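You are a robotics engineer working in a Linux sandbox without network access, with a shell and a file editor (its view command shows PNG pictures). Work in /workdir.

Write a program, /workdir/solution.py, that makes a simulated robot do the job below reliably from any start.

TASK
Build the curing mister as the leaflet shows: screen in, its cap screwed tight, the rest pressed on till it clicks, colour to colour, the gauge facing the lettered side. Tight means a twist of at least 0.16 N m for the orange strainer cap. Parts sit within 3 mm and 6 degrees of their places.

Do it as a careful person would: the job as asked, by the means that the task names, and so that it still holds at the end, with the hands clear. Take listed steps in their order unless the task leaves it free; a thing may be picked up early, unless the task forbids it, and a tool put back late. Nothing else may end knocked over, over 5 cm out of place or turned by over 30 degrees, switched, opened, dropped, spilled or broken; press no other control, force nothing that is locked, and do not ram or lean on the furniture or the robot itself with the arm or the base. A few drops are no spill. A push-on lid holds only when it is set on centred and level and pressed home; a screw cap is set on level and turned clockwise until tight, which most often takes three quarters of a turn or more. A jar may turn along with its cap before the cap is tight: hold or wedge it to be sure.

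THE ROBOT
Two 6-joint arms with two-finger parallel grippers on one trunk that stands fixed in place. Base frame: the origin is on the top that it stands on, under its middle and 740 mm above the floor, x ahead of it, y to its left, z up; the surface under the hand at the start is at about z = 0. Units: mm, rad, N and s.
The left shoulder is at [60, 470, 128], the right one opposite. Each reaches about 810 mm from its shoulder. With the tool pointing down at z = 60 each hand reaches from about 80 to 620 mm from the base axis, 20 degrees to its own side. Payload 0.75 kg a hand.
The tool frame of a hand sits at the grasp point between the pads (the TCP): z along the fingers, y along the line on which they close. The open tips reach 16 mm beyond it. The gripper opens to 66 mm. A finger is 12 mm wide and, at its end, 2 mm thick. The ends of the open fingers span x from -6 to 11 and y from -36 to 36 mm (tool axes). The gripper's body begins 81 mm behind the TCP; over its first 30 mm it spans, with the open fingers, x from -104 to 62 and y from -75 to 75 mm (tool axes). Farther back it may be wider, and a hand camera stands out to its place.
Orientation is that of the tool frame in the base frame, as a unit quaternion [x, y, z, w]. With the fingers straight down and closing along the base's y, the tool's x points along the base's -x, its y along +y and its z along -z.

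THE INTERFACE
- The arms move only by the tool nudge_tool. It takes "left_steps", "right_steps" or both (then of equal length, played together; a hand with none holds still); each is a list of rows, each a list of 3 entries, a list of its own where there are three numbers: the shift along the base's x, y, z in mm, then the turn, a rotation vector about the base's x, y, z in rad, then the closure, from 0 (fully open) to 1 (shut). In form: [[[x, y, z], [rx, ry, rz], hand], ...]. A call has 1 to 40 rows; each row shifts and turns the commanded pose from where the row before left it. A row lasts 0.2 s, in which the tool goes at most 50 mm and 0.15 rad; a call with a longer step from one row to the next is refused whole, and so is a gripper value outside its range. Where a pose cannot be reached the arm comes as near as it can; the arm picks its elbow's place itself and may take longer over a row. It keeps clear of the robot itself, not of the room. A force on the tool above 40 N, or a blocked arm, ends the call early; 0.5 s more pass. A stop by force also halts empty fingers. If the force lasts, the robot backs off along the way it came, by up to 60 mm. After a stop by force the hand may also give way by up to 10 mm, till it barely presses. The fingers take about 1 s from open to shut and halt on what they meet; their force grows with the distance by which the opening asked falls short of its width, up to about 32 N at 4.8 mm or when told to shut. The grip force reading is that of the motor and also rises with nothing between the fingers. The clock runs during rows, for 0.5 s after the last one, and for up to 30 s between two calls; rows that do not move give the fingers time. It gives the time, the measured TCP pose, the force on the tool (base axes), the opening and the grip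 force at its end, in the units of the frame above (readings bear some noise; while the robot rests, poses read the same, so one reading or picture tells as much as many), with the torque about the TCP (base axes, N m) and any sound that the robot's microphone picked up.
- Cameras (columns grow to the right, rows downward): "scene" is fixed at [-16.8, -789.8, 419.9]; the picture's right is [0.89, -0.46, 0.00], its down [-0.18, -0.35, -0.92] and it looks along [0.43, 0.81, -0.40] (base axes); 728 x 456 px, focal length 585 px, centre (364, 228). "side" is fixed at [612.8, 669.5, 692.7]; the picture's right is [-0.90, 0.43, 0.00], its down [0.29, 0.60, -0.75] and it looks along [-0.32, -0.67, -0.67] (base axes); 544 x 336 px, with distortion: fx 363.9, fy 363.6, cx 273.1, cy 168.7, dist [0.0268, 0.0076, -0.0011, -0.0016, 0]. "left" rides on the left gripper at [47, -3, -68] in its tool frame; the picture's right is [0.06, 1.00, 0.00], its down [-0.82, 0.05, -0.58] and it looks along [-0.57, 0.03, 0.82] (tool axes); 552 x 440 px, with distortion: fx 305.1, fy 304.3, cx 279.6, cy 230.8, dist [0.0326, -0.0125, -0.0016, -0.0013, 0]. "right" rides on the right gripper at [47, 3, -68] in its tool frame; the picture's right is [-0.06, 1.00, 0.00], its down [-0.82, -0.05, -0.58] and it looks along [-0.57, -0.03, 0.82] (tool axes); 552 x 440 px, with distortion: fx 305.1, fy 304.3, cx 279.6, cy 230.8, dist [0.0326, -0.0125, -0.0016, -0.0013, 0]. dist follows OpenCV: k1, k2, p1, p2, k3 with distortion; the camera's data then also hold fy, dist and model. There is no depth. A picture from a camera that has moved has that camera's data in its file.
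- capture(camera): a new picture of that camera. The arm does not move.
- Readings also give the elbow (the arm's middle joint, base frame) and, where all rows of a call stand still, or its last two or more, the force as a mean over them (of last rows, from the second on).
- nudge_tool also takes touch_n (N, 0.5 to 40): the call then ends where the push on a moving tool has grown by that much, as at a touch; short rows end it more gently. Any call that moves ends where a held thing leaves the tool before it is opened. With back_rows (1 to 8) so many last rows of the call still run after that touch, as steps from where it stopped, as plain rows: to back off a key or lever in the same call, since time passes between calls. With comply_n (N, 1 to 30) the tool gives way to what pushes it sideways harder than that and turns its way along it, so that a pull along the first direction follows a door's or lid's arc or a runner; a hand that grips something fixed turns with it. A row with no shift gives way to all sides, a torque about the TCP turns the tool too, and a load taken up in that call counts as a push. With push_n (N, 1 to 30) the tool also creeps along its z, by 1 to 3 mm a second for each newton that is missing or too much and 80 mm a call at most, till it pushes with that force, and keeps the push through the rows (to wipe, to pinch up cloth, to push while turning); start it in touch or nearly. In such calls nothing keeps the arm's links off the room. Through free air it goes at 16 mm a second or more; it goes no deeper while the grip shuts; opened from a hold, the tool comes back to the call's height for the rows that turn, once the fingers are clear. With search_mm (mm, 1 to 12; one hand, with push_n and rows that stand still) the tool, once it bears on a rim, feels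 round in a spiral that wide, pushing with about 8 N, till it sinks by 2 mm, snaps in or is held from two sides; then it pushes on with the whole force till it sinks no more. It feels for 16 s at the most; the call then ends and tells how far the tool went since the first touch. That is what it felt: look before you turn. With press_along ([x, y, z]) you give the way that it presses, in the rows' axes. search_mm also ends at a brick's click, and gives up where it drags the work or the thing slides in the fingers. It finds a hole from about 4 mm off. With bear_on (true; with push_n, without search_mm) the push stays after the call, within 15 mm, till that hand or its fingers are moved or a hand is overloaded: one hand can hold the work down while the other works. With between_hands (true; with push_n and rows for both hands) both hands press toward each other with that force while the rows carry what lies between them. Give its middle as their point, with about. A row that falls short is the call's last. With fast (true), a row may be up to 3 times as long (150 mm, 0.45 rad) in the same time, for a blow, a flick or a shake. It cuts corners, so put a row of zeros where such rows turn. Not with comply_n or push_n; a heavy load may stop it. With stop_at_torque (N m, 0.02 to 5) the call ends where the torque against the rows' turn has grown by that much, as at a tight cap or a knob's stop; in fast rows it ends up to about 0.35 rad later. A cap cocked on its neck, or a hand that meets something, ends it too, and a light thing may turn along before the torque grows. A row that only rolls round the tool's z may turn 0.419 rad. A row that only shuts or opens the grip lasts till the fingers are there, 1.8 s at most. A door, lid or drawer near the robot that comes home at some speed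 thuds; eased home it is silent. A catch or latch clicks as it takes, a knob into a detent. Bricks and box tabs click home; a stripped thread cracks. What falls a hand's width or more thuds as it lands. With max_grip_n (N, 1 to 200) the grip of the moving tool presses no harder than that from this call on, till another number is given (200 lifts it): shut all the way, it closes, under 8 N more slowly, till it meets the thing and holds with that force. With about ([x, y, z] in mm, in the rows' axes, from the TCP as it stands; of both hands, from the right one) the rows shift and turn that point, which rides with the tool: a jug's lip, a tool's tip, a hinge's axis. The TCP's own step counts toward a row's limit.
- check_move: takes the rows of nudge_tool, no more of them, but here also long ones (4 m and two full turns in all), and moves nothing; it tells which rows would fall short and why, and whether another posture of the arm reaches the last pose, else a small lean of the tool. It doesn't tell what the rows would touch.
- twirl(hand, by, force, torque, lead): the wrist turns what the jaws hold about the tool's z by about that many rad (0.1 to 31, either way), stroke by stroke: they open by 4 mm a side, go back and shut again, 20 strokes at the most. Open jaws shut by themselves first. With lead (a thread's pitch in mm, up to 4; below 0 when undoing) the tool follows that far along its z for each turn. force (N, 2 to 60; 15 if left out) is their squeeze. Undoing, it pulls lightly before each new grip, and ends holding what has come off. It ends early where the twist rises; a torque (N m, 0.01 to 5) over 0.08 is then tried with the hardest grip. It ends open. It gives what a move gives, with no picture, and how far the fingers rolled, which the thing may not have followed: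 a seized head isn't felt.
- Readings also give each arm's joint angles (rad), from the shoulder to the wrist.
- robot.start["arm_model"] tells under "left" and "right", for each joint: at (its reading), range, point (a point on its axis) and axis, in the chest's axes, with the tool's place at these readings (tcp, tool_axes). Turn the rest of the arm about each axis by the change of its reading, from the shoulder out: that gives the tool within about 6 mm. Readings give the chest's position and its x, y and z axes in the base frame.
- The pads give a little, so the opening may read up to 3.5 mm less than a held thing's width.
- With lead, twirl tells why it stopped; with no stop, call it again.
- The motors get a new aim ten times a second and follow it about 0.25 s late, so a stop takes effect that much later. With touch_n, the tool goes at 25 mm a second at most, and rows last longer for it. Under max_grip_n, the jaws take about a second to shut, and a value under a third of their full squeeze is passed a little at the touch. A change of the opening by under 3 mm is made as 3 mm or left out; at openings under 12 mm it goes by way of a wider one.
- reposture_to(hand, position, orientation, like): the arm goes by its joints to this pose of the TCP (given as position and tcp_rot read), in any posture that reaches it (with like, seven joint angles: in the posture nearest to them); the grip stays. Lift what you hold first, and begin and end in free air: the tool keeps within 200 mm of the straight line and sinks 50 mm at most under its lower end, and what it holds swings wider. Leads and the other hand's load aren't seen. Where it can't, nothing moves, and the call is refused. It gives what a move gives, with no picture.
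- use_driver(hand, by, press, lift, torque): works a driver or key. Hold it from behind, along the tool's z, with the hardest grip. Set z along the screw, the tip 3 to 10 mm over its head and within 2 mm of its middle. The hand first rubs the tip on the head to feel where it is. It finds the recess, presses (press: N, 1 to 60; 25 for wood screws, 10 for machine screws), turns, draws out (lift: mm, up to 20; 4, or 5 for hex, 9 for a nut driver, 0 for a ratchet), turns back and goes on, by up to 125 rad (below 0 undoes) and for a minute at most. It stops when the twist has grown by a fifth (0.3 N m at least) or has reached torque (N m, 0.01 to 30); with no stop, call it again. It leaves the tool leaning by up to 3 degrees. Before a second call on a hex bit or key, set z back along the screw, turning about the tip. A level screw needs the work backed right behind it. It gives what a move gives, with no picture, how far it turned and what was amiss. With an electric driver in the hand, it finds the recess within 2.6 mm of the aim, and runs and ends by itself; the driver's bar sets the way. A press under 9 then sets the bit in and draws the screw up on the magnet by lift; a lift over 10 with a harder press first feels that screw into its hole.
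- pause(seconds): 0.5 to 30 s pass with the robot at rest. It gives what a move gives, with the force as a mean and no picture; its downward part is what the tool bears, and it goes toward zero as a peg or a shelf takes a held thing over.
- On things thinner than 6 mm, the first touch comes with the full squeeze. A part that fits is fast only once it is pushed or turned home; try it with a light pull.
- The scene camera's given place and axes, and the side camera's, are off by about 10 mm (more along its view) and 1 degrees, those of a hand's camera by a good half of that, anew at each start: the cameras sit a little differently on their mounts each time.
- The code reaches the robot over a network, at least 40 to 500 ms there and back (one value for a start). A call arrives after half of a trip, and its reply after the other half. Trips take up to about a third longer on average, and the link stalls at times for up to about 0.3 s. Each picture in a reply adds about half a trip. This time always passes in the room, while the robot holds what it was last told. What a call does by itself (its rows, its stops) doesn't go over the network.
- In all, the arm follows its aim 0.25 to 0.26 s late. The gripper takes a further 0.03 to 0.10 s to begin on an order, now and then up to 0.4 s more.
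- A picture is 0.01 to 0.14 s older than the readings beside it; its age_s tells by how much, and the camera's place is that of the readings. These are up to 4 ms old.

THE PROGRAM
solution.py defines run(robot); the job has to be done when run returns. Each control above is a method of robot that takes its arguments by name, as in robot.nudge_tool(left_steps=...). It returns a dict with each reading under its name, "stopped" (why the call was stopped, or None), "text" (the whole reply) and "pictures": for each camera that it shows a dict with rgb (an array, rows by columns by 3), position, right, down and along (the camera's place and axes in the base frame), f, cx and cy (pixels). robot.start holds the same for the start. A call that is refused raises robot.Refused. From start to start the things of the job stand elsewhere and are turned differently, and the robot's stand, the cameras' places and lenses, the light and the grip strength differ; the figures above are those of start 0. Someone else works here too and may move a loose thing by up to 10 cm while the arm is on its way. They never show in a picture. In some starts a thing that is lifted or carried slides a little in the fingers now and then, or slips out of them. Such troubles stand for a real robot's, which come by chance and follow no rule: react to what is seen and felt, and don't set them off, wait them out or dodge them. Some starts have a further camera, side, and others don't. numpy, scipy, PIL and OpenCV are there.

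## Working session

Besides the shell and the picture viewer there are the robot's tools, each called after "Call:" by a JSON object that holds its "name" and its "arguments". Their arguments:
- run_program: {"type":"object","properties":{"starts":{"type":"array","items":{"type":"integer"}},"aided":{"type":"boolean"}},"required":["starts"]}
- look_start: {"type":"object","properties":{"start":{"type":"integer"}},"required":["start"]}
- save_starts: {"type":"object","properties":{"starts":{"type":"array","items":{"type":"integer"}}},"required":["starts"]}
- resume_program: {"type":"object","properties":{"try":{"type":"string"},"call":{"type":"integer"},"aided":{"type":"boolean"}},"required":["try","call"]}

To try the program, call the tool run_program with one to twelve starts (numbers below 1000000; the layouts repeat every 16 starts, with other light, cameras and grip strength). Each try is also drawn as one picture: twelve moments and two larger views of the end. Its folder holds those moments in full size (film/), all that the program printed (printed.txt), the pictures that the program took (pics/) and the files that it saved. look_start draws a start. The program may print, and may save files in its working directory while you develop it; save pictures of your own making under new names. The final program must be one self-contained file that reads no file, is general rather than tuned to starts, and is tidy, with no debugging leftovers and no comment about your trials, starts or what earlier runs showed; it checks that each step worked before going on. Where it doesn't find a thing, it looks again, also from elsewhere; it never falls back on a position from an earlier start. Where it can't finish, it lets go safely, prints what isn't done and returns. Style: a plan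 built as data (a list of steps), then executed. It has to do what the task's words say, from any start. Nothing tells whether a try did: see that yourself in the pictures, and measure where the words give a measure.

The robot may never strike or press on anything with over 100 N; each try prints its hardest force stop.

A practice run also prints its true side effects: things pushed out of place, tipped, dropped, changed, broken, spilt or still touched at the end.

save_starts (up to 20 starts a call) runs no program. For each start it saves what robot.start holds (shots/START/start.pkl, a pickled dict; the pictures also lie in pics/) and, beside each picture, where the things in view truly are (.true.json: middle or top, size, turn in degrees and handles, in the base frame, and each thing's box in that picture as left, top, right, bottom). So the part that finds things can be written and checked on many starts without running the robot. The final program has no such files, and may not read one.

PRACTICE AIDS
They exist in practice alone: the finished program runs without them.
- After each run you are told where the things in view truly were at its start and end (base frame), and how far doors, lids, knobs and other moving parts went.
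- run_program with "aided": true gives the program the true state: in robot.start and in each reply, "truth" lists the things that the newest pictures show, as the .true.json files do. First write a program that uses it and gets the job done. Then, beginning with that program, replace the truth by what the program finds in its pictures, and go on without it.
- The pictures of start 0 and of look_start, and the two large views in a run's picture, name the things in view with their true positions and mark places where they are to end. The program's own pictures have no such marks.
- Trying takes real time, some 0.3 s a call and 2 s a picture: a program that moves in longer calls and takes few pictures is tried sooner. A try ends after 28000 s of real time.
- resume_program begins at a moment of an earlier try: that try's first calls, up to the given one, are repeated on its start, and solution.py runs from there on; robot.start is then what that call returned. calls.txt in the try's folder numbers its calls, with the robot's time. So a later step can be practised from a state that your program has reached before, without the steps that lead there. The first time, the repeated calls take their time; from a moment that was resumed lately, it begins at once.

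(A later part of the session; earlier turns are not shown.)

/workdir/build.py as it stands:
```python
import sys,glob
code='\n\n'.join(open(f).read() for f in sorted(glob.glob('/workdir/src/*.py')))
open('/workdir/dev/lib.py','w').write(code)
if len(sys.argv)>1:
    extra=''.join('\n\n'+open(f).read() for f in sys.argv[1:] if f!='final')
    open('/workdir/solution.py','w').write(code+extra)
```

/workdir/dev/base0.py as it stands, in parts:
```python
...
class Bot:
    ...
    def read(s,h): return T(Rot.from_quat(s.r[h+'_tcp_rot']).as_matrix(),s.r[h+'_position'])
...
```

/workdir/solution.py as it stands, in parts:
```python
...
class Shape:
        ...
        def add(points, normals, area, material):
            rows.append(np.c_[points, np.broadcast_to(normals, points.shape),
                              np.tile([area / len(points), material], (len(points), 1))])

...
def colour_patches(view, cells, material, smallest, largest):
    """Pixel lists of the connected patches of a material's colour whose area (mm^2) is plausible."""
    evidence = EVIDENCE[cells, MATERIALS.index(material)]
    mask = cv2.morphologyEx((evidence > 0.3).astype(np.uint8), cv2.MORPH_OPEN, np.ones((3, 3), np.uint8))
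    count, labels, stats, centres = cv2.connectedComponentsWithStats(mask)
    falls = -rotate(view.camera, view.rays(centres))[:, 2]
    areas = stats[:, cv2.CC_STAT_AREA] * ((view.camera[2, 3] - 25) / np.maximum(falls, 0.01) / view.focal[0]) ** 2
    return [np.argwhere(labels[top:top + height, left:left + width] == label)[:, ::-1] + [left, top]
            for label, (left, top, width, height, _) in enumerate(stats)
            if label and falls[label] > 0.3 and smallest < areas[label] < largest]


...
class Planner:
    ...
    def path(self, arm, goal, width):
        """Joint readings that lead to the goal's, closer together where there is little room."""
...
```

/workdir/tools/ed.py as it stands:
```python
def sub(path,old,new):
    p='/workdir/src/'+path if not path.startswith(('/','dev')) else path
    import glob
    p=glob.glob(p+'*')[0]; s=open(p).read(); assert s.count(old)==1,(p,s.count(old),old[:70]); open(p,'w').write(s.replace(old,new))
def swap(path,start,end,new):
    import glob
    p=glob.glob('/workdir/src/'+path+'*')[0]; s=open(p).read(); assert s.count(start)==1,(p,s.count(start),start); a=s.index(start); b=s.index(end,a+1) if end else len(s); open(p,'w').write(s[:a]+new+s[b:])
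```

```bash
cd /workdir; cat src/80_building.py
```

```text
# ---------------------------------------------------------------- handling the parts

GRIP_FORCE = 200
# With this grip the pads slip on the cap at about twice the twist asked for, so the thread cannot strip.
TURNING_GRIP_FORCE = 10
THREAD_LENGTH, THREAD_PITCH, CAP_ROOM = 6.0, 2.0, 23.0
CAP_HEIGHTS = (0, THREAD_LENGTH, 2 * THREAD_LENGTH)
PUSHES, HARDEST_PUSH = (4, 9, 14, 18, 22, 26, 30), 29.0
GRIP_PLAY, LEDGE_PLAY, LEDGE_TILT = 1.25, 6.0, 13.5 * DEG
# Where a socket is tried, one after the other: ahead and to the side of where the spigot is seen.
TRIED_OFFSETS = ((0, 0), (-1.6, 0), (-0.8, 1.6), (-0.8, -1.6), (1.6, 0), (-3.2, 0), (1, 2), (1, -2))


class Builder(Watcher):
    """The steps of the job; each checks its result and raises a Setback where it is not right."""

    def pick(self, part, leg):
        arm, part.pose = leg.arm, part.pose @ leg.spin
        planned = part.pose @ leg.grip
        self.travel(arm, arm.joints_for(planned @ shift(z=-BACK_OFF)), self.planner.opening(arm, part, planned, leg.radius))
        view = arm.look()
        merit, pose = judge(self.room, part, part.pose, [view], [view.cells], (18, 12, 8, 5, 3, 2))
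        part.confirmed = False
        if merit < 0.45:
            raise Setback("it is not where it was")
        part.pose, pads = pose, apply(pose @ leg.grip, PAD)
        target = shift(*pads) @ turn(Z, between(planned, pose @ leg.grip)[5]) @ frame(planned[:3, :3], 0) @ shift(*-PAD)
        if self.planner.grip_costs(arm, part, target[None], leg.radius, LIFT, lenient=True)[0] >= NEVER:
            raise Setback("the grip is blocked")
        arm.straight(target @ shift(z=-18))
        arm.settle(target @ shift(z=-18), apply(target, PAD - [0, 0, 18]), 1.5, 3.0, tries=3)
        arm.straight(shift(z=1.0) @ target, 5.0)
        arm.settle(target, pads, 1.2, 1.3, tries=4, free=False)
        if norm(apply(arm.tool, PAD) - pads) > 5:
            arm.failed_postures.append(arm.joints)
            self.let_go(arm, part, leg.radius)
            raise Setback("the hand does not get there")
        arm.set_width(0, max_grip_n=GRIP_FORCE)
        if not -4.5 < arm.width - 2 * leg.radius < 2:
            self.let_go(arm, part, max(leg.radius, arm.width / 2))
            raise Setback("the fingers did not close on it")
        arm.held, arm.radius, arm.grasp = part, leg.radius, inv(arm.tool) @ pose
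        arm.grasp[1, 3] -= apply(inv(arm.tool), pads)[1]
        part.held, part.pose = True, None
        if leg.spot is not None or not self.room.on_spigot(part, pose):
            arm.straight(shift(z=LIFT) @ arm.tool, 6.0)
        self.look_in_hand(arm)

    def look_in_hand(self, arm):
        """Measures how the part sits in the fingers, and returns the picture."""
        part, view = arm.held, arm.look()
        if arm.width < 2 * arm.radius - 6:
            self.forget_held(arm)
            raise Setback("it slipped out of the fingers")
        fit = find_in_hand(part, arm.grasp, view, [(self.room.assembly, self.room.block)])
        if fit.support < 0.4 or fit.count < 20:
            raise Setback("it does not sit in the fingers as it should")
        arm.grasp = inv(view.tool) @ fit.pose
        if right_way_round(part, fit.pose, [view]) < -0.04:
            arm.grasp = look_alike(part, arm.grasp)
            raise Setback("it is the other way round")
        return view

    def forget_held(self, arm):
        """Notes that the part has left the hand, somewhere near it."""
        part, arm.held = arm.held, None
        part.held = part.confirmed = False
        self.last_seen[part] = part.middle(arm.tool @ arm.grasp)
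        if norm(self.last_seen[part] - part.middle(self.room.seat(part))) < 30:
            part.pose = self.room.seat(part)

    def open_fingers(self, arm, part, radius):
        arm.relax()
        arm.set_width(self.planner.opening(arm, part, arm.tool, radius), max_grip_n=GRIP_FORCE)
        if arm.held:
            self.forget_held(arm)

    def let_go(self, arm, part, radius):
        self.open_fingers(arm, part, radius)
        arm.straight(shift(z=3) @ arm.tool @ shift(z=-BACK_OFF), 6.0)

    def set_down(self, arm, spot, measure=True):
        """Puts the held part on the table, to take it again in another way."""
        part = arm.held
        spot = self.planner.best_spin(arm, arm.radius, spot, LIFT)
        self.travel(arm, arm.joints_for(shift(z=LIFT) @ spot @ inv(arm.grasp)))
        if measure:
            self.look_in_hand(arm)
        target = spot @ inv(arm.grasp)
        arm.straight(shift(z=6) @ target)
        arm.settle(shift(z=4) @ target, spot[:3, 3] + [0, 0, 4], 4.0, 2.5, tries=2)
        for depth in (3, 6, 9):
            arm.straight(shift(z=-depth) @ target, 2.0, free=False)
            if arm.tool[2, 3] - target[2, 3] > 2.5 - depth and arm.tool[2, 3] - target[2, 3] < 1.5:
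                break
        rest = arm.tool @ arm.grasp
        self.let_go(arm, part, arm.radius)
        view = arm.look()
        merit, part.pose = judge(self.room, part, frame(spot[:3, :3], [*rest[:2, 3], spot[2, 3]]), [view], [view.cells], (14, 9, 5, 3, 2))
        part.confirmed = merit > 0.55

    def sight(self, arm):
        """Measures the held part and the block in one picture."""
        if not self.check_block(arm, self.look_in_hand(arm)):
            raise Setback("the block is not where it was")

    def over_seat(self, arm):
        """The held part's origin in the frame of its seat."""
        return (inv(self.room.seat(arm.held)) @ arm.tool @ arm.grasp)[:3, 3]

    def lower_onto(self, arm, is_in=lambda arm: True):
        """Brings the held part over its spigot or well and feels it a few millimetres in, till the given check agrees."""
        part, room = arm.held, self.room
        spin = inv(room.seat(part)) @ self.planner.best_spin(arm, arm.radius, room.seat(part), part.entry + LIFT)

        def aim(height, offset=(0, 0)):
            place = room.seat(part) @ shift(z=part.entry + height) @ spin
            tool = place @ inv(arm.grasp)
            ahead = unit(np.cross(tool[:3, 1], [0, 0, 1]))
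            aside = shift(*ahead * np.sign(ahead @ tool[:3, 2]) * offset[0] + tool[:3, 1] * offset[1])
            return aside @ tool, (aside @ place)[:3, 3]

        def sight():
            self.sight(arm)
            if self.planner.grip_costs(arm, part, aim(3 - part.entry)[0][None], arm.radius, part.entry, lenient=True)[0] >= NEVER:
                raise Setback("it has shifted in the fingers")

        self.travel(arm, arm.joints_for(aim(LIFT)[0]))
        sight()
        if part.bore > 10:
            arm.settle(*aim(LIFT - 5), 2.0, 3.0)
        for offset in TRIED_OFFSETS:
            arm.straight(aim(7)[0], 6.0)
            sight()
            arm.settle(*aim(4, offset), 0.6, 1.8)
            if self.over_seat(arm)[2] > part.entry + 12:
                raise Setback("something is in the way")
            for radius, force in ((1.8, 4), (3.2, 5)):
                arm.wiggle_to(*aim(-2.5, offset), radius, force)
                if self.over_seat(arm)[2] < part.entry - 3:
                    if is_in(arm):
                        return
                    break
        raise Setback("it does not go in")

    def slides_in(self, arm):
        """Lowers the held part on into its well; whether it is then seen upright and well inside."""
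        arm.straight(shift(z=-self.over_seat(arm)[2]) @ arm.tool, 2.0, free=False)
        self.sight(arm)
        return self.over_seat(arm)[2] < arm.held.entry / 2 and tilt_of(arm.tool @ arm.grasp) < 12 * DEG

    @staticmethod
    def bear_down(arm, point, depth, play):
        """Presses straight down on a point that is to sink by about the depth, harder and harder; True once it has clicked.

        Gives up where the point strays by more than the play, since then something slides.
        """
        sunk, in_tool = arm.joints_for(shift(z=-depth) @ arm.tool), apply(inv(arm.tool), point)
        for force in PUSHES:
            went = apply(arm.tool, in_tool) - point
            if arm.clicked or max(norm(went[:2]), -went[2] - depth) > play:
                break
            if not arm.follow([sunk + arm.wind_up(point, force)], free=False) or arm.push > HARDEST_PUSH:
                break
        return arm.clicked

    def press_home(self, arm):
        """Presses the held part down on its spigot."""
        part = arm.held
        if self.bear_down(arm, (arm.tool @ arm.grasp)[:3, 3], self.over_seat(arm)[2], GRIP_PLAY):
            return
        arm.relax()
        self.sight(arm)
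        if arm.clicked:
            return
        if self.over_seat(arm)[2] > part.entry - 2.5 or norm(self.over_seat(arm)[:2]) > LEDGE_PLAY:
            raise Setback("it does not go in")
        if tilt_of(arm.tool @ arm.grasp) > LEDGE_TILT:
            raise Setback("it has tilted in the fingers")
        self.press_on_ledge(arm, part, max(self.over_seat(arm)[2], 1) + 4)

    def press_on_ledge(self, arm, part, height):
        """For a part that slides in the fingers: lets go of it, closes the fingers this high over its ledge and presses on that.

        On a part's top they stay a little apart, so as not to slide off, and they rise again before they open.
        """
        self.open_fingers(arm, part, arm.radius)
        ledge, on_top = apply(self.room.seat(part), np.array([0, 0, part.ledge])), part.ledge == part.length
        tips = apply(arm.tool, np.array([[x, 0, FINGER_TIP] for x in (-2.5, 7.4)]))
        target = shift(*(ledge - apply(arm.tool, PAD))[:2], ledge[2] + height - tips[:, 2].min()) @ arm.tool
        arm.straight(target, 4.0)
        arm.settle(target, ledge + [0, 0, height], 1.0, 1.5, tries=4)
        arm.set_width(0.65 * arm.radius * on_top)
        self.bear_down(arm, ledge, height + arm.tool[2, 3] - target[2, 3] + on_top, LEDGE_PLAY)
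        if on_top or arm.width < 3:
            arm.relax()
            arm.straight(shift(z=target[2, 3] + 3 - arm.tool[2, 3]) @ arm.tool, 4.0)

    def fit_on_seat(self, arm, part, view, heights=(0,)):
        """The part's step from its seat as the picture shows it, or None if it does not show there."""
        room = self.room
        if not self.check_block(arm, view, [(part.shape, room.seat(part))]):
            return None
        seat, prior = room.seat(part), stiffness((1, 1, 4, 2, 2, 0.5 if part.round else 10))
        fit = max((fit_edges(part.shape, seat @ shift(z=height), [view], prior, [(room.assembly, room.block)], (9, 6, 4, 3, 2))
                   for height in heights), key=lambda fit: fit.support)
        return between(seat, fit.pose) if fit.support > 0.45 and fit.count > 15 else None

    def sits_right(self, arm, part, heights=(0,), slant=6 * DEG):
        """Whether the part is seen on its seat, from where the hand is or from one of two other sides."""
        views = [arm.look()]
        while True:
            miss = self.fit_on_seat(arm, part, views[-1], heights)
            if miss is not None and norm(miss[:3] - [0, 0, np.clip(miss[2], 0, max(heights))]) < 3 and norm(miss[3:]) < slant:
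                return True
            if self.block_in_doubt:
                self.find_block(arm, 2)
                part.pose = self.room.seat(part)
            if len(views) == 3:
                return False
            views.append(self.look_at(arm, part.middle(self.room.seat(part)), 140 + 0.6 * part.length, 40, views, part))

    def still_on(self, part, heights=(0,)):
        """Whether the part was put on in an earlier attempt and is there; if it is not, it counts as loose again."""
        if part.fitted:
            self.room.set_fitted(part, False)
            part.pose, part.confirmed, there = self.room.seat(part), False, True
            try:
                arm = self.nearest_arm(part.middle())
                self.look_at(arm, part.middle(), 140 + 0.6 * part.length, 50, but=part)
                there = self.sits_right(arm, part, heights, 11 * DEG)
            finally:
                if there:
                    self.room.set_fitted(part, True)
        return part.fitted

    def take(self, part, aside=False):
        """Picks the part up, and sets it down again unless that grip serves at its seat. Returns the leg, or None."""
        self.find(part)
        leg = self.planner.route(part, aside)
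        if leg:
            posture = leg.arm.joints_for(part.pose @ leg.spin @ leg.grip)
            leg.arm.failed_postures.append(posture)
            self.pick(part, leg)
            leg.arm.failed_postures.pop()
            if leg.spot is not None:
                self.set_down(leg.arm, leg.spot)
        return leg

    def shove(self, part):
        """Pushes a part that cannot be taken into the open."""
        arm, first, stroke = self.planner.shove(part)
        self.travel(arm, arm.joints_for(first @ shift(z=-BACK_OFF)), 0)
        arm.settle(first @ shift(z=-18), apply(first, PAD - [0, 0, 18]), 1.5, 3.0, tries=3)
        arm.straight(first, 5.0)
        arm.straight(shift(*stroke) @ first, 3.0, free=False)
        arm.relax()
        arm.straight(arm.tool @ shift(z=-BACK_OFF), 6.0)
        part.pose, part.confirmed = shift(*stroke) @ part.pose, False
        self.find_block(arm, 2)

    def make_room(self, part):
        """For a part that cannot be taken: finds the risers that may be in the way, or moves a part that is, or the part itself."""
        unseen, part.confirmed = self.room.unseen_risers(), False
        if unseen:
            return self.find(unseen[0])
        others = self.planner.in_the_way(part)
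        if not any(self.take(other, aside=True) for other in others):
            self.shove((others + [part])[0])

    def bring_to_block(self, part):
        """Fetches the part, by way of the table where one grip does not do, and returns the arm that holds it."""
        for _ in range(6):
            leg = self.take(part)
            if leg is None:
                self.make_room(part)
            elif leg.spot is None:
                return leg.arm
        raise Setback("no grip leads to the seat")

    def release_on_seat(self, arm, part):
        """Lets go of the part and says whether it then sits right."""
        part.pose = self.room.seat(part)
        self.let_go(arm, part, arm.radius)
        return self.sits_right(arm, part)

    def leave_on_seat(self, part):
        """Counts the part as fitted, and lets go of it if it is still held."""
        if part.held:
            self.let_go(self.active, part, self.active.radius)
        self.room.set_fitted(part, True)

    def press_on(self, part):
        if self.still_on(part):
            return
        for arm in self.arms:
            arm.heard = ""
        try:
            arm = self.bring_to_block(part)
            if not self.room.on_spigot(part, arm.tool @ arm.grasp):
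                self.lower_onto(arm)
            self.press_home(arm)
            if not self.release_on_seat(arm, part):
                raise Setback("it is not seen on its seat")
        finally:
            if any(arm.clicked for arm in self.arms):
                self.leave_on_seat(part)
        if not part.fitted:
            raise Setback("it does not click")

    def drop_in(self, part):
        arm = self.bring_to_block(part)
        self.lower_onto(arm, self.slides_in)
        if not self.release_on_seat(arm, part):
            raise Setback("it is not seen in the well")
        self.room.set_fitted(part, True)

    def screw_on(self, part):
        if not self.still_on(part, CAP_HEIGHTS):
            arm = self.bring_to_block(part)
            self.lower_onto(arm)
            self.leave_on_seat(part)
        self.tighten(part)

    def tighten(self, part):
        """Turns the cap stroke by stroke, till it is down and has thrice in a row resisted, or long slipped in the pads."""
        with self.room.apart(part, THREAD_LENGTH):
            arm, tools = self.planner.stroke(part)
        twists, height, resisted, turns_when_down = [], THREAD_LENGTH, 0, 0.0
        for _ in range(int(8 * POSES_PER_TURN / len(tools))):
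            with self.room.apart(part, height):
                height = self.grip_cap(arm, part, tools[0], height)
                twists.append(self.turn_cap(arm, part, tools, height, twists))
                self.let_go(arm, part, CAP_ROOM)
            resisted = resisted + 1 if np.isnan(twists[-1][-1]) else 0
            turns_when_down += len(tools) / POSES_PER_TURN * (height < THREAD_PITCH / 2 and not resisted)
            if resisted:
                self.find_block(arm, 2)
            if (resisted >= 3 and height < THREAD_LENGTH / 2) or turns_when_down > 1.5:
                return
            if resisted >= 5:
                break
        raise Setback("it does not screw down")

    def grip_cap(self, arm, part, tool, height):
        """Takes the cap with a grip that can slip, and returns how high it is over its seat."""
        target = self.room.seat(part) @ shift(z=height) @ tool
        self.travel(arm, arm.joints_for(target @ shift(z=-BACK_OFF)), self.planner.opening(arm, part, target, CAP_ROOM))
        miss = self.fit_on_seat(arm, part, arm.look(), CAP_HEIGHTS)
        if miss is None:
            self.block_in_doubt = True
            raise Setback("it is not seen on the well")
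        part.pose = self.room.seat(part) @ shift(z=miss[2])
        target = part.pose @ tool
        arm.straight(target)
        arm.settle(target, apply(target, PAD), 1.0, 1.5, tries=4)
        arm.set_width(0, max_grip_n=TURNING_GRIP_FORCE)
        return miss[2]

    def turn_cap(self, arm, part, tools, height, earlier):
        """One stroke. Returns the twist after each step, and NaN from where it has risen above that of earlier strokes."""
        tools = part.pose @ tools
        pads, width = apply(tools[0], PAD), arm.width
        tools = shift(*(apply(arm.tool, PAD) - pads)) @ tools
        steps = tools[1:len(tools) - (len(tools) - 1) % 3].reshape(-1, 3, 4, 4)
        twists, rises = np.full(len(steps) + 1, np.nan), [0]
        for index, step in enumerate(steps):
            went = arm.follow(list(arm.joints_for(step) + arm.wind_up(pads, 3 * (height > THREAD_LENGTH - THREAD_PITCH))), free=False)
            usual = [stroke[index] for stroke in earlier if not np.isnan(stroke[index])]
            twists[index] = arm.twist(pads)
            rises.append(twists[index] - np.median(usual or twists[:index + 1]))
            if not went or rises[-1] > 0.22 or min(rises[-2:]) > 0.12 or arm.width < width - 2:
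                twists[max(index - 1, 0):] = np.nan
                return twists
        twists[-1] = 0
        return twists

    def put_aside(self, arm):
        """Puts the held part down wherever its grip allows."""
        part, options = arm.held, []
        for stack, cost in self.planner.placements(part):
            poses = stack.reshape(-1, 4, 4)
            options += zip(self.planner.grip_costs(arm, part, poses @ inv(arm.grasp), arm.radius, LIFT) + cost, poses)
        cost, pose = min(options, key=lambda option: option[0])
        if cost < NEVER:
            self.set_down(arm, pose, measure=False)
            part.confirmed = False
        else:
            pose = arm.tool @ arm.grasp
            spot = min(self.planner.free_spots(part), key=lambda spot: norm(spot - shoulder(arm.side)))
            pose = shift(*(spot - part.middle(pose))) @ pose
            pose = shift(z=-self.room.gap(part, pose)) @ pose
            self.travel(arm, arm.joints_for(shift(z=LIFT) @ pose @ inv(arm.grasp)))
            arm.straight(shift(z=2) @ pose @ inv(arm.grasp), free=False)
            self.let_go(arm, part, arm.radius)

    def finish(self):
        """Empties the hands, if need be where they are, and takes them out of the way."""
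        for arm in self.arms:
            if arm.held:
                self.use(arm)
                self.let_go(arm, arm.held, arm.radius)
        self.park()

    def recover(self):
        """After a setback: gets clear, finds the block again if need be, and empties the hands."""
        arm = self.active
        if arm:
            arm.relax()
            if arm.held and self.planner.clearance(arm, arm.joints[None], arm.width, loaded=True)[0] < 12:
                arm.straight(shift(z=LIFT) @ arm.tool, 4.0, free=False)
        for arm in self.arms:
            if arm.held and arm.width < 2 * arm.radius - 6:
                self.forget_held(arm)
        if self.block_in_doubt:
            self.find_block(min(self.arms, key=lambda arm: (arm.held is not None, arm is not self.active)), 2)
        for arm in self.arms:
            if arm.held:
                self.put_aside(arm)
```

```bash
cd /workdir; cat src/90_plan.py; cat dev/spy.py
```

```text
# ---------------------------------------------------------------- the plan

@dataclass(frozen=True)
class Step:
    action: str
    part: str = None
    after: str = None


ROUNDS = 6
RISERS = ("green", "yellow", "red")
PREPARATION = [Step("get_ready"), Step("survey")]
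PLAN = [[Step("drop_in", "screen")],
        [Step("screw_on", "strainer cap", after="screen")],
        [Step("press_on", colour + " riser") for colour in RISERS],
        [Step("press_on", colour + " nozzle", after=colour + " riser") for colour in RISERS],
        [Step("press_on", "gauge")],
        [Step("press_on", colour + " knob") for colour in RISERS],
        [Step("press_on", "hose tail"), Step("press_on", "drain cap")]]


def attempt(builder, step):
    """Tries a step once; returns what went wrong, or None."""
    parts = builder.room.parts
    if step.after and not parts[step.after].fitted:
        return f"the {step.after} has to come first"
    try:
        getattr(builder, step.action)(*[parts[step.part]] if step.part else [])
    except Exception as trouble:
        for remedy in (builder.recover, builder.recover, builder.recover, builder.finish):
            with suppress(Exception):
                remedy()
                break
        return str(trouble) or repr(trouble)


def work_off(builder, steps):
    """Tries the steps in turn, those that fail a few times over; returns what went wrong with those that are left."""
    troubles = dict.fromkeys(steps)
    for _ in range(ROUNDS):
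        troubles = {step: trouble for step in troubles if (trouble := attempt(builder, step))}
    return troubles


def run(robot):
    builder, troubles = Builder(robot), {}
    for step in PREPARATION:
        troubles = troubles or work_off(builder, [step])
    if troubles:
        troubles |= {step: "not begun" for stage in PLAN for step in stage}
    else:
        left_over = [step for stage in PLAN for step in work_off(builder, stage)]
        troubles = work_off(builder, left_over)
    troubles |= work_off(builder, [Step("finish")])
    for step, trouble in troubles.items():
        print(f"not done: {step.part or step.action}: {trouble}")
import sys,pickle,time,os,traceback,functools
np.set_printoptions(linewidth=220,suppress=True,precision=2)
NAMES={'strainer screen':'screen','orange strainer cap':'strainer cap','pressure gauge':'gauge','blue hose tail':'hose tail','black drain cap':'drain cap'}
def tname(n): return NAMES.get(n,n.replace(' tap',''))
class G: depth=0; spy=None; b=None; f=open('log.txt','w',buffering=1); rec=open('rec.pkl','wb'); npic=0
def log(*a): print('%4d %5.0f %4.0f'%(G.spy.n,G.spy.last.get('time',0),time.process_time()),' '*G.depth,*a,file=G.f)
def D6(d): return np.r_[d[:3],d[3:]/DEG]
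class Spy:
    def __init__(s,robot): s.r=robot; s.start=robot.start; s.Refused=robot.Refused; s.last=robot.start; s.truth={}; s.n=0; s.note(robot.start); G.spy=s
    def note(s,r):
        for t in r.get('truth') or []: s.truth[tname(t['name'])]=t
    def __getattr__(s,n):
        def f(**k):
            try: r=getattr(s.r,n)(**k)
            except s.Refused as e: log('REFUSED',n,e); raise
            s.n+=1; s.note(r)
            if n=='capture': s.pic=r['pictures'][k['camera']]; s.fresh=[tname(t['name']) for t in r.get('truth') or []]
            else:
                s.last=r
                if 'out of reach' in r['text']: log('!! short',[l for l in r['text'].split('\n') if 'out of reach' in l])
                if r['stopped'] or r.get('heard'): log('!! stopped',r['stopped'],'heard',r.get('heard'))
            return r
        return f
def wrap_(owner,name,after=None,before=None,indent=True):
    old=owner[name] if isinstance(owner,dict) else getattr(owner,name)
    @functools.wraps(old)
    def new(*a,**k):
        if before: log(name,before(*a,**k))
        G.depth+=indent
        try: r=old(*a,**k)
        except Setback as e:
            if not getattr(e,'told',0): e.told=1; log('SETBACK in',name,e)
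            raise
        except Exception as e:
            if not getattr(e,'told',0): e.told=1; log('VALUEERROR',traceback.format_exc())
            raise
        finally: G.depth-=indent
        if after:
            m=after(r,*a,**k)
            if m is not None: log(name+'>',m)
        return r
    if isinstance(owner,dict): owner[name]=new
    else: setattr(owner,name,new)
def terr(p,pose):
    t=G.spy.truth.get(p.name)
    if t is None or pose is None: return ''
    return 'err %s tilt %.0f/%.0f'%((p.middle(pose)-t['centre']).round(1),tilt_of(pose)/DEG,t['tilt'])
def lean_of(g): return round(np.arctan2(-g[2,0],-g[2,2])/DEG) if abs(g[1,1])>.5 else round(np.arctan2(norm(g[:2,2]),-g[2,2])/DEG*np.sign(-g[2,0]))
def true_seat(p):
    t=G.spy.truth.get(p.name); b=G.spy.truth.get('mister block')
    if t is None or b is None: return ''
    B=shift(*b['centre'][:2],BLOCK_TOP)@turn(Z,b['yaw']*DEG)
    return 'TRUE off %s tilt %s yaw %.0f blk %s %s'%((t['centre']-p.middle(B@shift(*p.seat))).round(),t['tilt'],wrap((t['yaw']-b['yaw'])*DEG)/DEG,b['centre'][:2],b['yaw'])
def status(a):
    r=a.reply; return 'F %s T %s w %.1f'%(r[a.hand+'_contact_force'],r[a.hand+'_torque'],a.width)
def on_look(v,a):
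    G.npic+=1; v.n=G.npic; b=G.b; R=b.room
    pickle.dump(dict(n=G.npic,call=G.spy.n,hand=a.hand,pic={k:x for k,x in G.spy.pic.items() if k!='rgb'},camera=v.camera,tool=v.tool,reading=v.reading,mount=a.mount,width=a.width,held=a.held and a.held.name,grasp=a.grasp,block=R.block,board=R.board,
      fitted=[p.name for p in R.parts.values() if p.fitted],poses={p.name:p.pose for p in R.loose()},truth={n:G.spy.truth[n] for n in G.spy.fresh},state=R.calibration.state.copy(),guess=R.calibration.block_guess),G.rec); G.rec.flush()
def instrument():
    B=Builder; g=globals()
    wrap_(Arm,'look',on_look,indent=False)
    for n in ('press_on','drop_in','screw_on','inspect','search_near'): wrap_(B,n,before=lambda s,p,*a:p.name,after=(lambda r,s,p,*a:'DONE '+p.name) if n in('press_on','drop_in','screw_on') else None)
    for n in ('get_ready','recover','put_aside','lower_onto','find_block'): wrap_(B,n,before=lambda *a,**k:'')
    wrap_(B,'survey',before=lambda s:'',after=lambda r,s:'board %s missing %s'%(s.room.board[:2,3],[p.name for p in s.room.parts.values() if p.pose is None and not p.fitted]))
    wrap_(g,'fit_mount',after=lambda r,v,w,m:None if r is not None else 'FAILED')
    wrap_(g,'locate',after=lambda r,room,parts,views,*a:'#%d '%views[-1].n+'; '.join('%s %.2f %s'%(p.name,m,terr(p,P)) for p,(m,P) in r.items()))
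    wrap_(B,'take_in',after=lambda r,s,a,v,f:'#%d %s sup %.2f n %d moved %s'%(v.n,r,f.support,f.count,D6(between(s.room.block,f.pose))[[0,1,2,5]].round(1)))
    wrap_(Planner,'route',after=lambda l,s,p,*a:'NO ROUTE' if l is None else '%s lean %d r %.0f cost %.1f spot %s'%(l.arm.hand,lean_of(l.grip),l.radius,l.cost,None if l.spot is None else (l.spot[:3,3].round(),l.spot[:3,2].round(1))))
    wrap_(B,'pick',before=lambda s,p,l:p.name)
    wrap_(B,'set_down',before=lambda s,a,sp,**k:sp[:3,3])
    wrap_(B,'let_go',before=lambda s,a,p,r:status(a))
    wrap_(B,'make_room',before=lambda s,p:p.name); wrap_(B,'press_on_ledge',before=lambda s,a,p,h:'%s %.1f'%(p.name,h)); wrap_(Planner,'in_the_way',after=lambda r,s,p:[o.name for o in r]); wrap_(g,'right_way_round',after=lambda r,p,P,v:'#%d %.2f'%(v[-1].n,r) if p.bore or not p.round else None); wrap_(Calibration,'loosen_all',before=lambda s:''); wrap_(B,'finish',before=lambda s:'')
    wrap_(B,'shove',before=lambda s,p:p.name); wrap_(Planner,'shove',after=lambda r,s,p:'%s lean %.0f at %s stroke %s'%(r[0].hand,180-tilt_of(r[1])/DEG,r[1][:3,3],r[2]))
    old=g['judge']
    def judge(room,part,guess,views,masked,reaches=(8,5,3,2)):
        m,P=old(room,part,guess,views,masked,reaches)
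        if len(reaches)>4: log('judge #%d %.2f moved %s %s'%(views[0].n,m,D6(between(guess,P)).round(1),terr(part,P)))
        return m,P
    g['judge']=judge
    wrap_(g,'find_in_hand',after=lambda f,p,gr,v,o:'#%d sup %.2f n %d change %s y %.1f w %.1f %s'%(v.n,f.support,f.count,D6(between(gr,inv(v.tool)@f.pose)).round(1),(inv(v.tool)@f.pose)[1,3],G.b.active.width,terr(p,f.pose)))
    wrap_(Arm,'settle',after=lambda r,a,t,p,*x,**k:'%s %s'%(r,(apply(a.tool,apply(inv(t),p))-p).round(1)))
    wrap_(Arm,'wiggle_to',after=lambda r,a,*x:'over %s entry %.1f %s'%(G.b.over_seat(a).round(1),a.held.entry,status(a)))
    old_f=Arm.follow
    def follow(a,path,free=True,**k):
        q0,a0,w0,ls=a.joints,a.aim.copy(),a.lag.ways.copy(),a.lag.state.copy()
        r=old_f(a,path,free,**k)
        pickle.dump(dict(move=a.hand,call=G.spy.n,q0=q0,a0=a0,w0=w0,lag=ls,goal=np.array(path[-1]),steps=len(path),aim=a.aim,q=a.joints,ways=a.lag.ways,free=free,ok=r,by=sys._getframe(1).f_code.co_name,F=a.reply[a.hand+'_contact_force']),G.rec)
        if getattr(G,'pressing',0): log('push over',G.b.over_seat(a).round(1) if a.held else (a.tool[:3,3]-G.t0[:3,3]).round(1),'tilt',D6(between(G.t0,a.tool))[3:].round(1),status(a))
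        return r
    Arm.follow=follow
    def bp(s,a): G.pressing=1; G.t0=a.tool; return 'lean %.0f q2 %.2f'%(180-tilt_of(a.tool)/DEG,a.joints[2])
    def ap(r,s,a): G.pressing=0; return r
    wrap_(B,'press_home',before=bp,after=ap)
    wrap_(B,'slides_in',after=lambda r,s,a:'%s %s'%(r,s.over_seat(a))); wrap_(B,'still_on',after=lambda r,s,p,*a:r or None)
    wrap_(B,'sits_right',after=lambda r,s,a,p,*x:'%s %s %s'%(r,terr(p,s.room.seat(p)),true_seat(p)))
    wrap_(B,'fit_on_seat',after=lambda r,s,a,p,v,*x:'#%d %s'%(v.n,None if r is None else D6(r).round(1)))
    wrap_(B,'turn_cap',after=lambda r,s,a,p,*x:'%s w %.1f'%((r*100).round(),a.width))
    wrap_(B,'grip_cap',after=lambda r,s,a,p,*x:'h %.1f w %.1f %s'%(r,a.width,true_seat(p)))
    wrap_(Planner,'stroke',after=lambda r,s,p:'%s %d deg lean %d'%(r[0].hand,5*len(r[1]),lean_of(r[1][0])))
    init=B.__init__
    def ini(s,r): G.b=s; init(s,r)
    B.__init__=ini
real_run=run
def run(robot):
    spy=Spy(robot); instrument(); log(os.getcwd())
    if 'choose' in globals(): choose(spy)
    try: real_run(spy)
    except Exception: log(traceback.format_exc()); raise
    log('END')
def layout(spy):
    t=spy.truth['mister block']['centre']
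    L=[(371,174),(356,97),(371,68),(323,78),(376,28),(375,56),(323,22),(342,100),(335,80),(401,55),(432,14),(324,3),(437,69),(360,7),(350,85),(324,-35)]
    return int(norm(np.array(L)-t[:2]).argmin())
def only(*words):
    PLAN[:]=[st for st in ([s for s in stage if any(w in s.part for w in words)] for stage in PLAN) if st]
```

```bash
cd /workdir; python3 build.py final; python3 - <<'E'
import ast,re,collections
src=open('/workdir/solution.py').read()
t=ast.parse(src)
defs=set()
for n in ast.walk(t):
    if isinstance(n,(ast.FunctionDef,ast.ClassDef)): defs.add(n.name)
    if isinstance(n,ast.Name) and isinstance(n.ctx,ast.Store) and n.id.isupper(): defs.add(n.id)
    if isinstance(n,ast.Attribute) and isinstance(n.ctx,ast.Store): defs.add(n.attr)
    if isinstance(n,ast.AnnAssign): defs.add(n.target.id)
    if isinstance(n,(ast.Import,ast.ImportFrom)):
        for a in n.names: defs.add(a.asname or a.name)
w=collections.Counter(re.findall(r'\w+',src))
print('used once:',[d for d in defs if w[d]<2])
# unused locals/args
for f in ast.walk(t):
    if isinstance(f,ast.FunctionDef):
        st={n.id for n in ast.walk(f) if isinstance(n,ast.Name) and isinstance(n.ctx,ast.Store)}|{a.arg for a in f.args.args}
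        ld={n.id for n in ast.walk(f) if isinstance(n,ast.Name) and isinstance(n.ctx,ast.Load)}
        u=st-ld-{'_','self'}
        if u: print(f.name,u)
print(max(map(len,src.split('\n'))), len(src.split('\n')))
E
grep -n "print(\|open(\|truth\|pickle\|start [0-9]\|trial" solution.py
cd /tmp && time python3 -c "import sys; sys.path.insert(0,'/workdir'); import solution; print('ok')"; rm -rf /tmp/src_033; cp -r /workdir/src /tmp/src_033; md5sum /workdir/solution.py
```

```text
used once: ['__len__']
colour_patches {'count'}
dial_shows {'part'}
141 2454
2453:        print(f"not done: {step.part or step.action}: {trouble}")
ok
7f2e149c555f41f186b54abf4107ddfd  /workdir/solution.py
real	0m0.799s
user	0m1.279s
sys	0m0.136s
```

```bash
cd /workdir; python3 - <<'E'
exec(open('/workdir/tools/ed.py').read())
sub('40',"    count, labels, stats, centres = cv2","    _, labels, stats, centres = cv2")
E
python3 build.py final; cd /tmp && python3 -c "import sys; sys.path.insert(0,'/workdir'); import solution; print('ok')"; rm -rf /tmp/src_033; cp -r /workdir/src /tmp/src_033; cp /workdir/solution.py /tmp/final_033.py; md5sum /workdir/solution.py
```

```text
ok
f3c87eb192c0674310c10fb20c15ba66  /workdir/solution.py
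```

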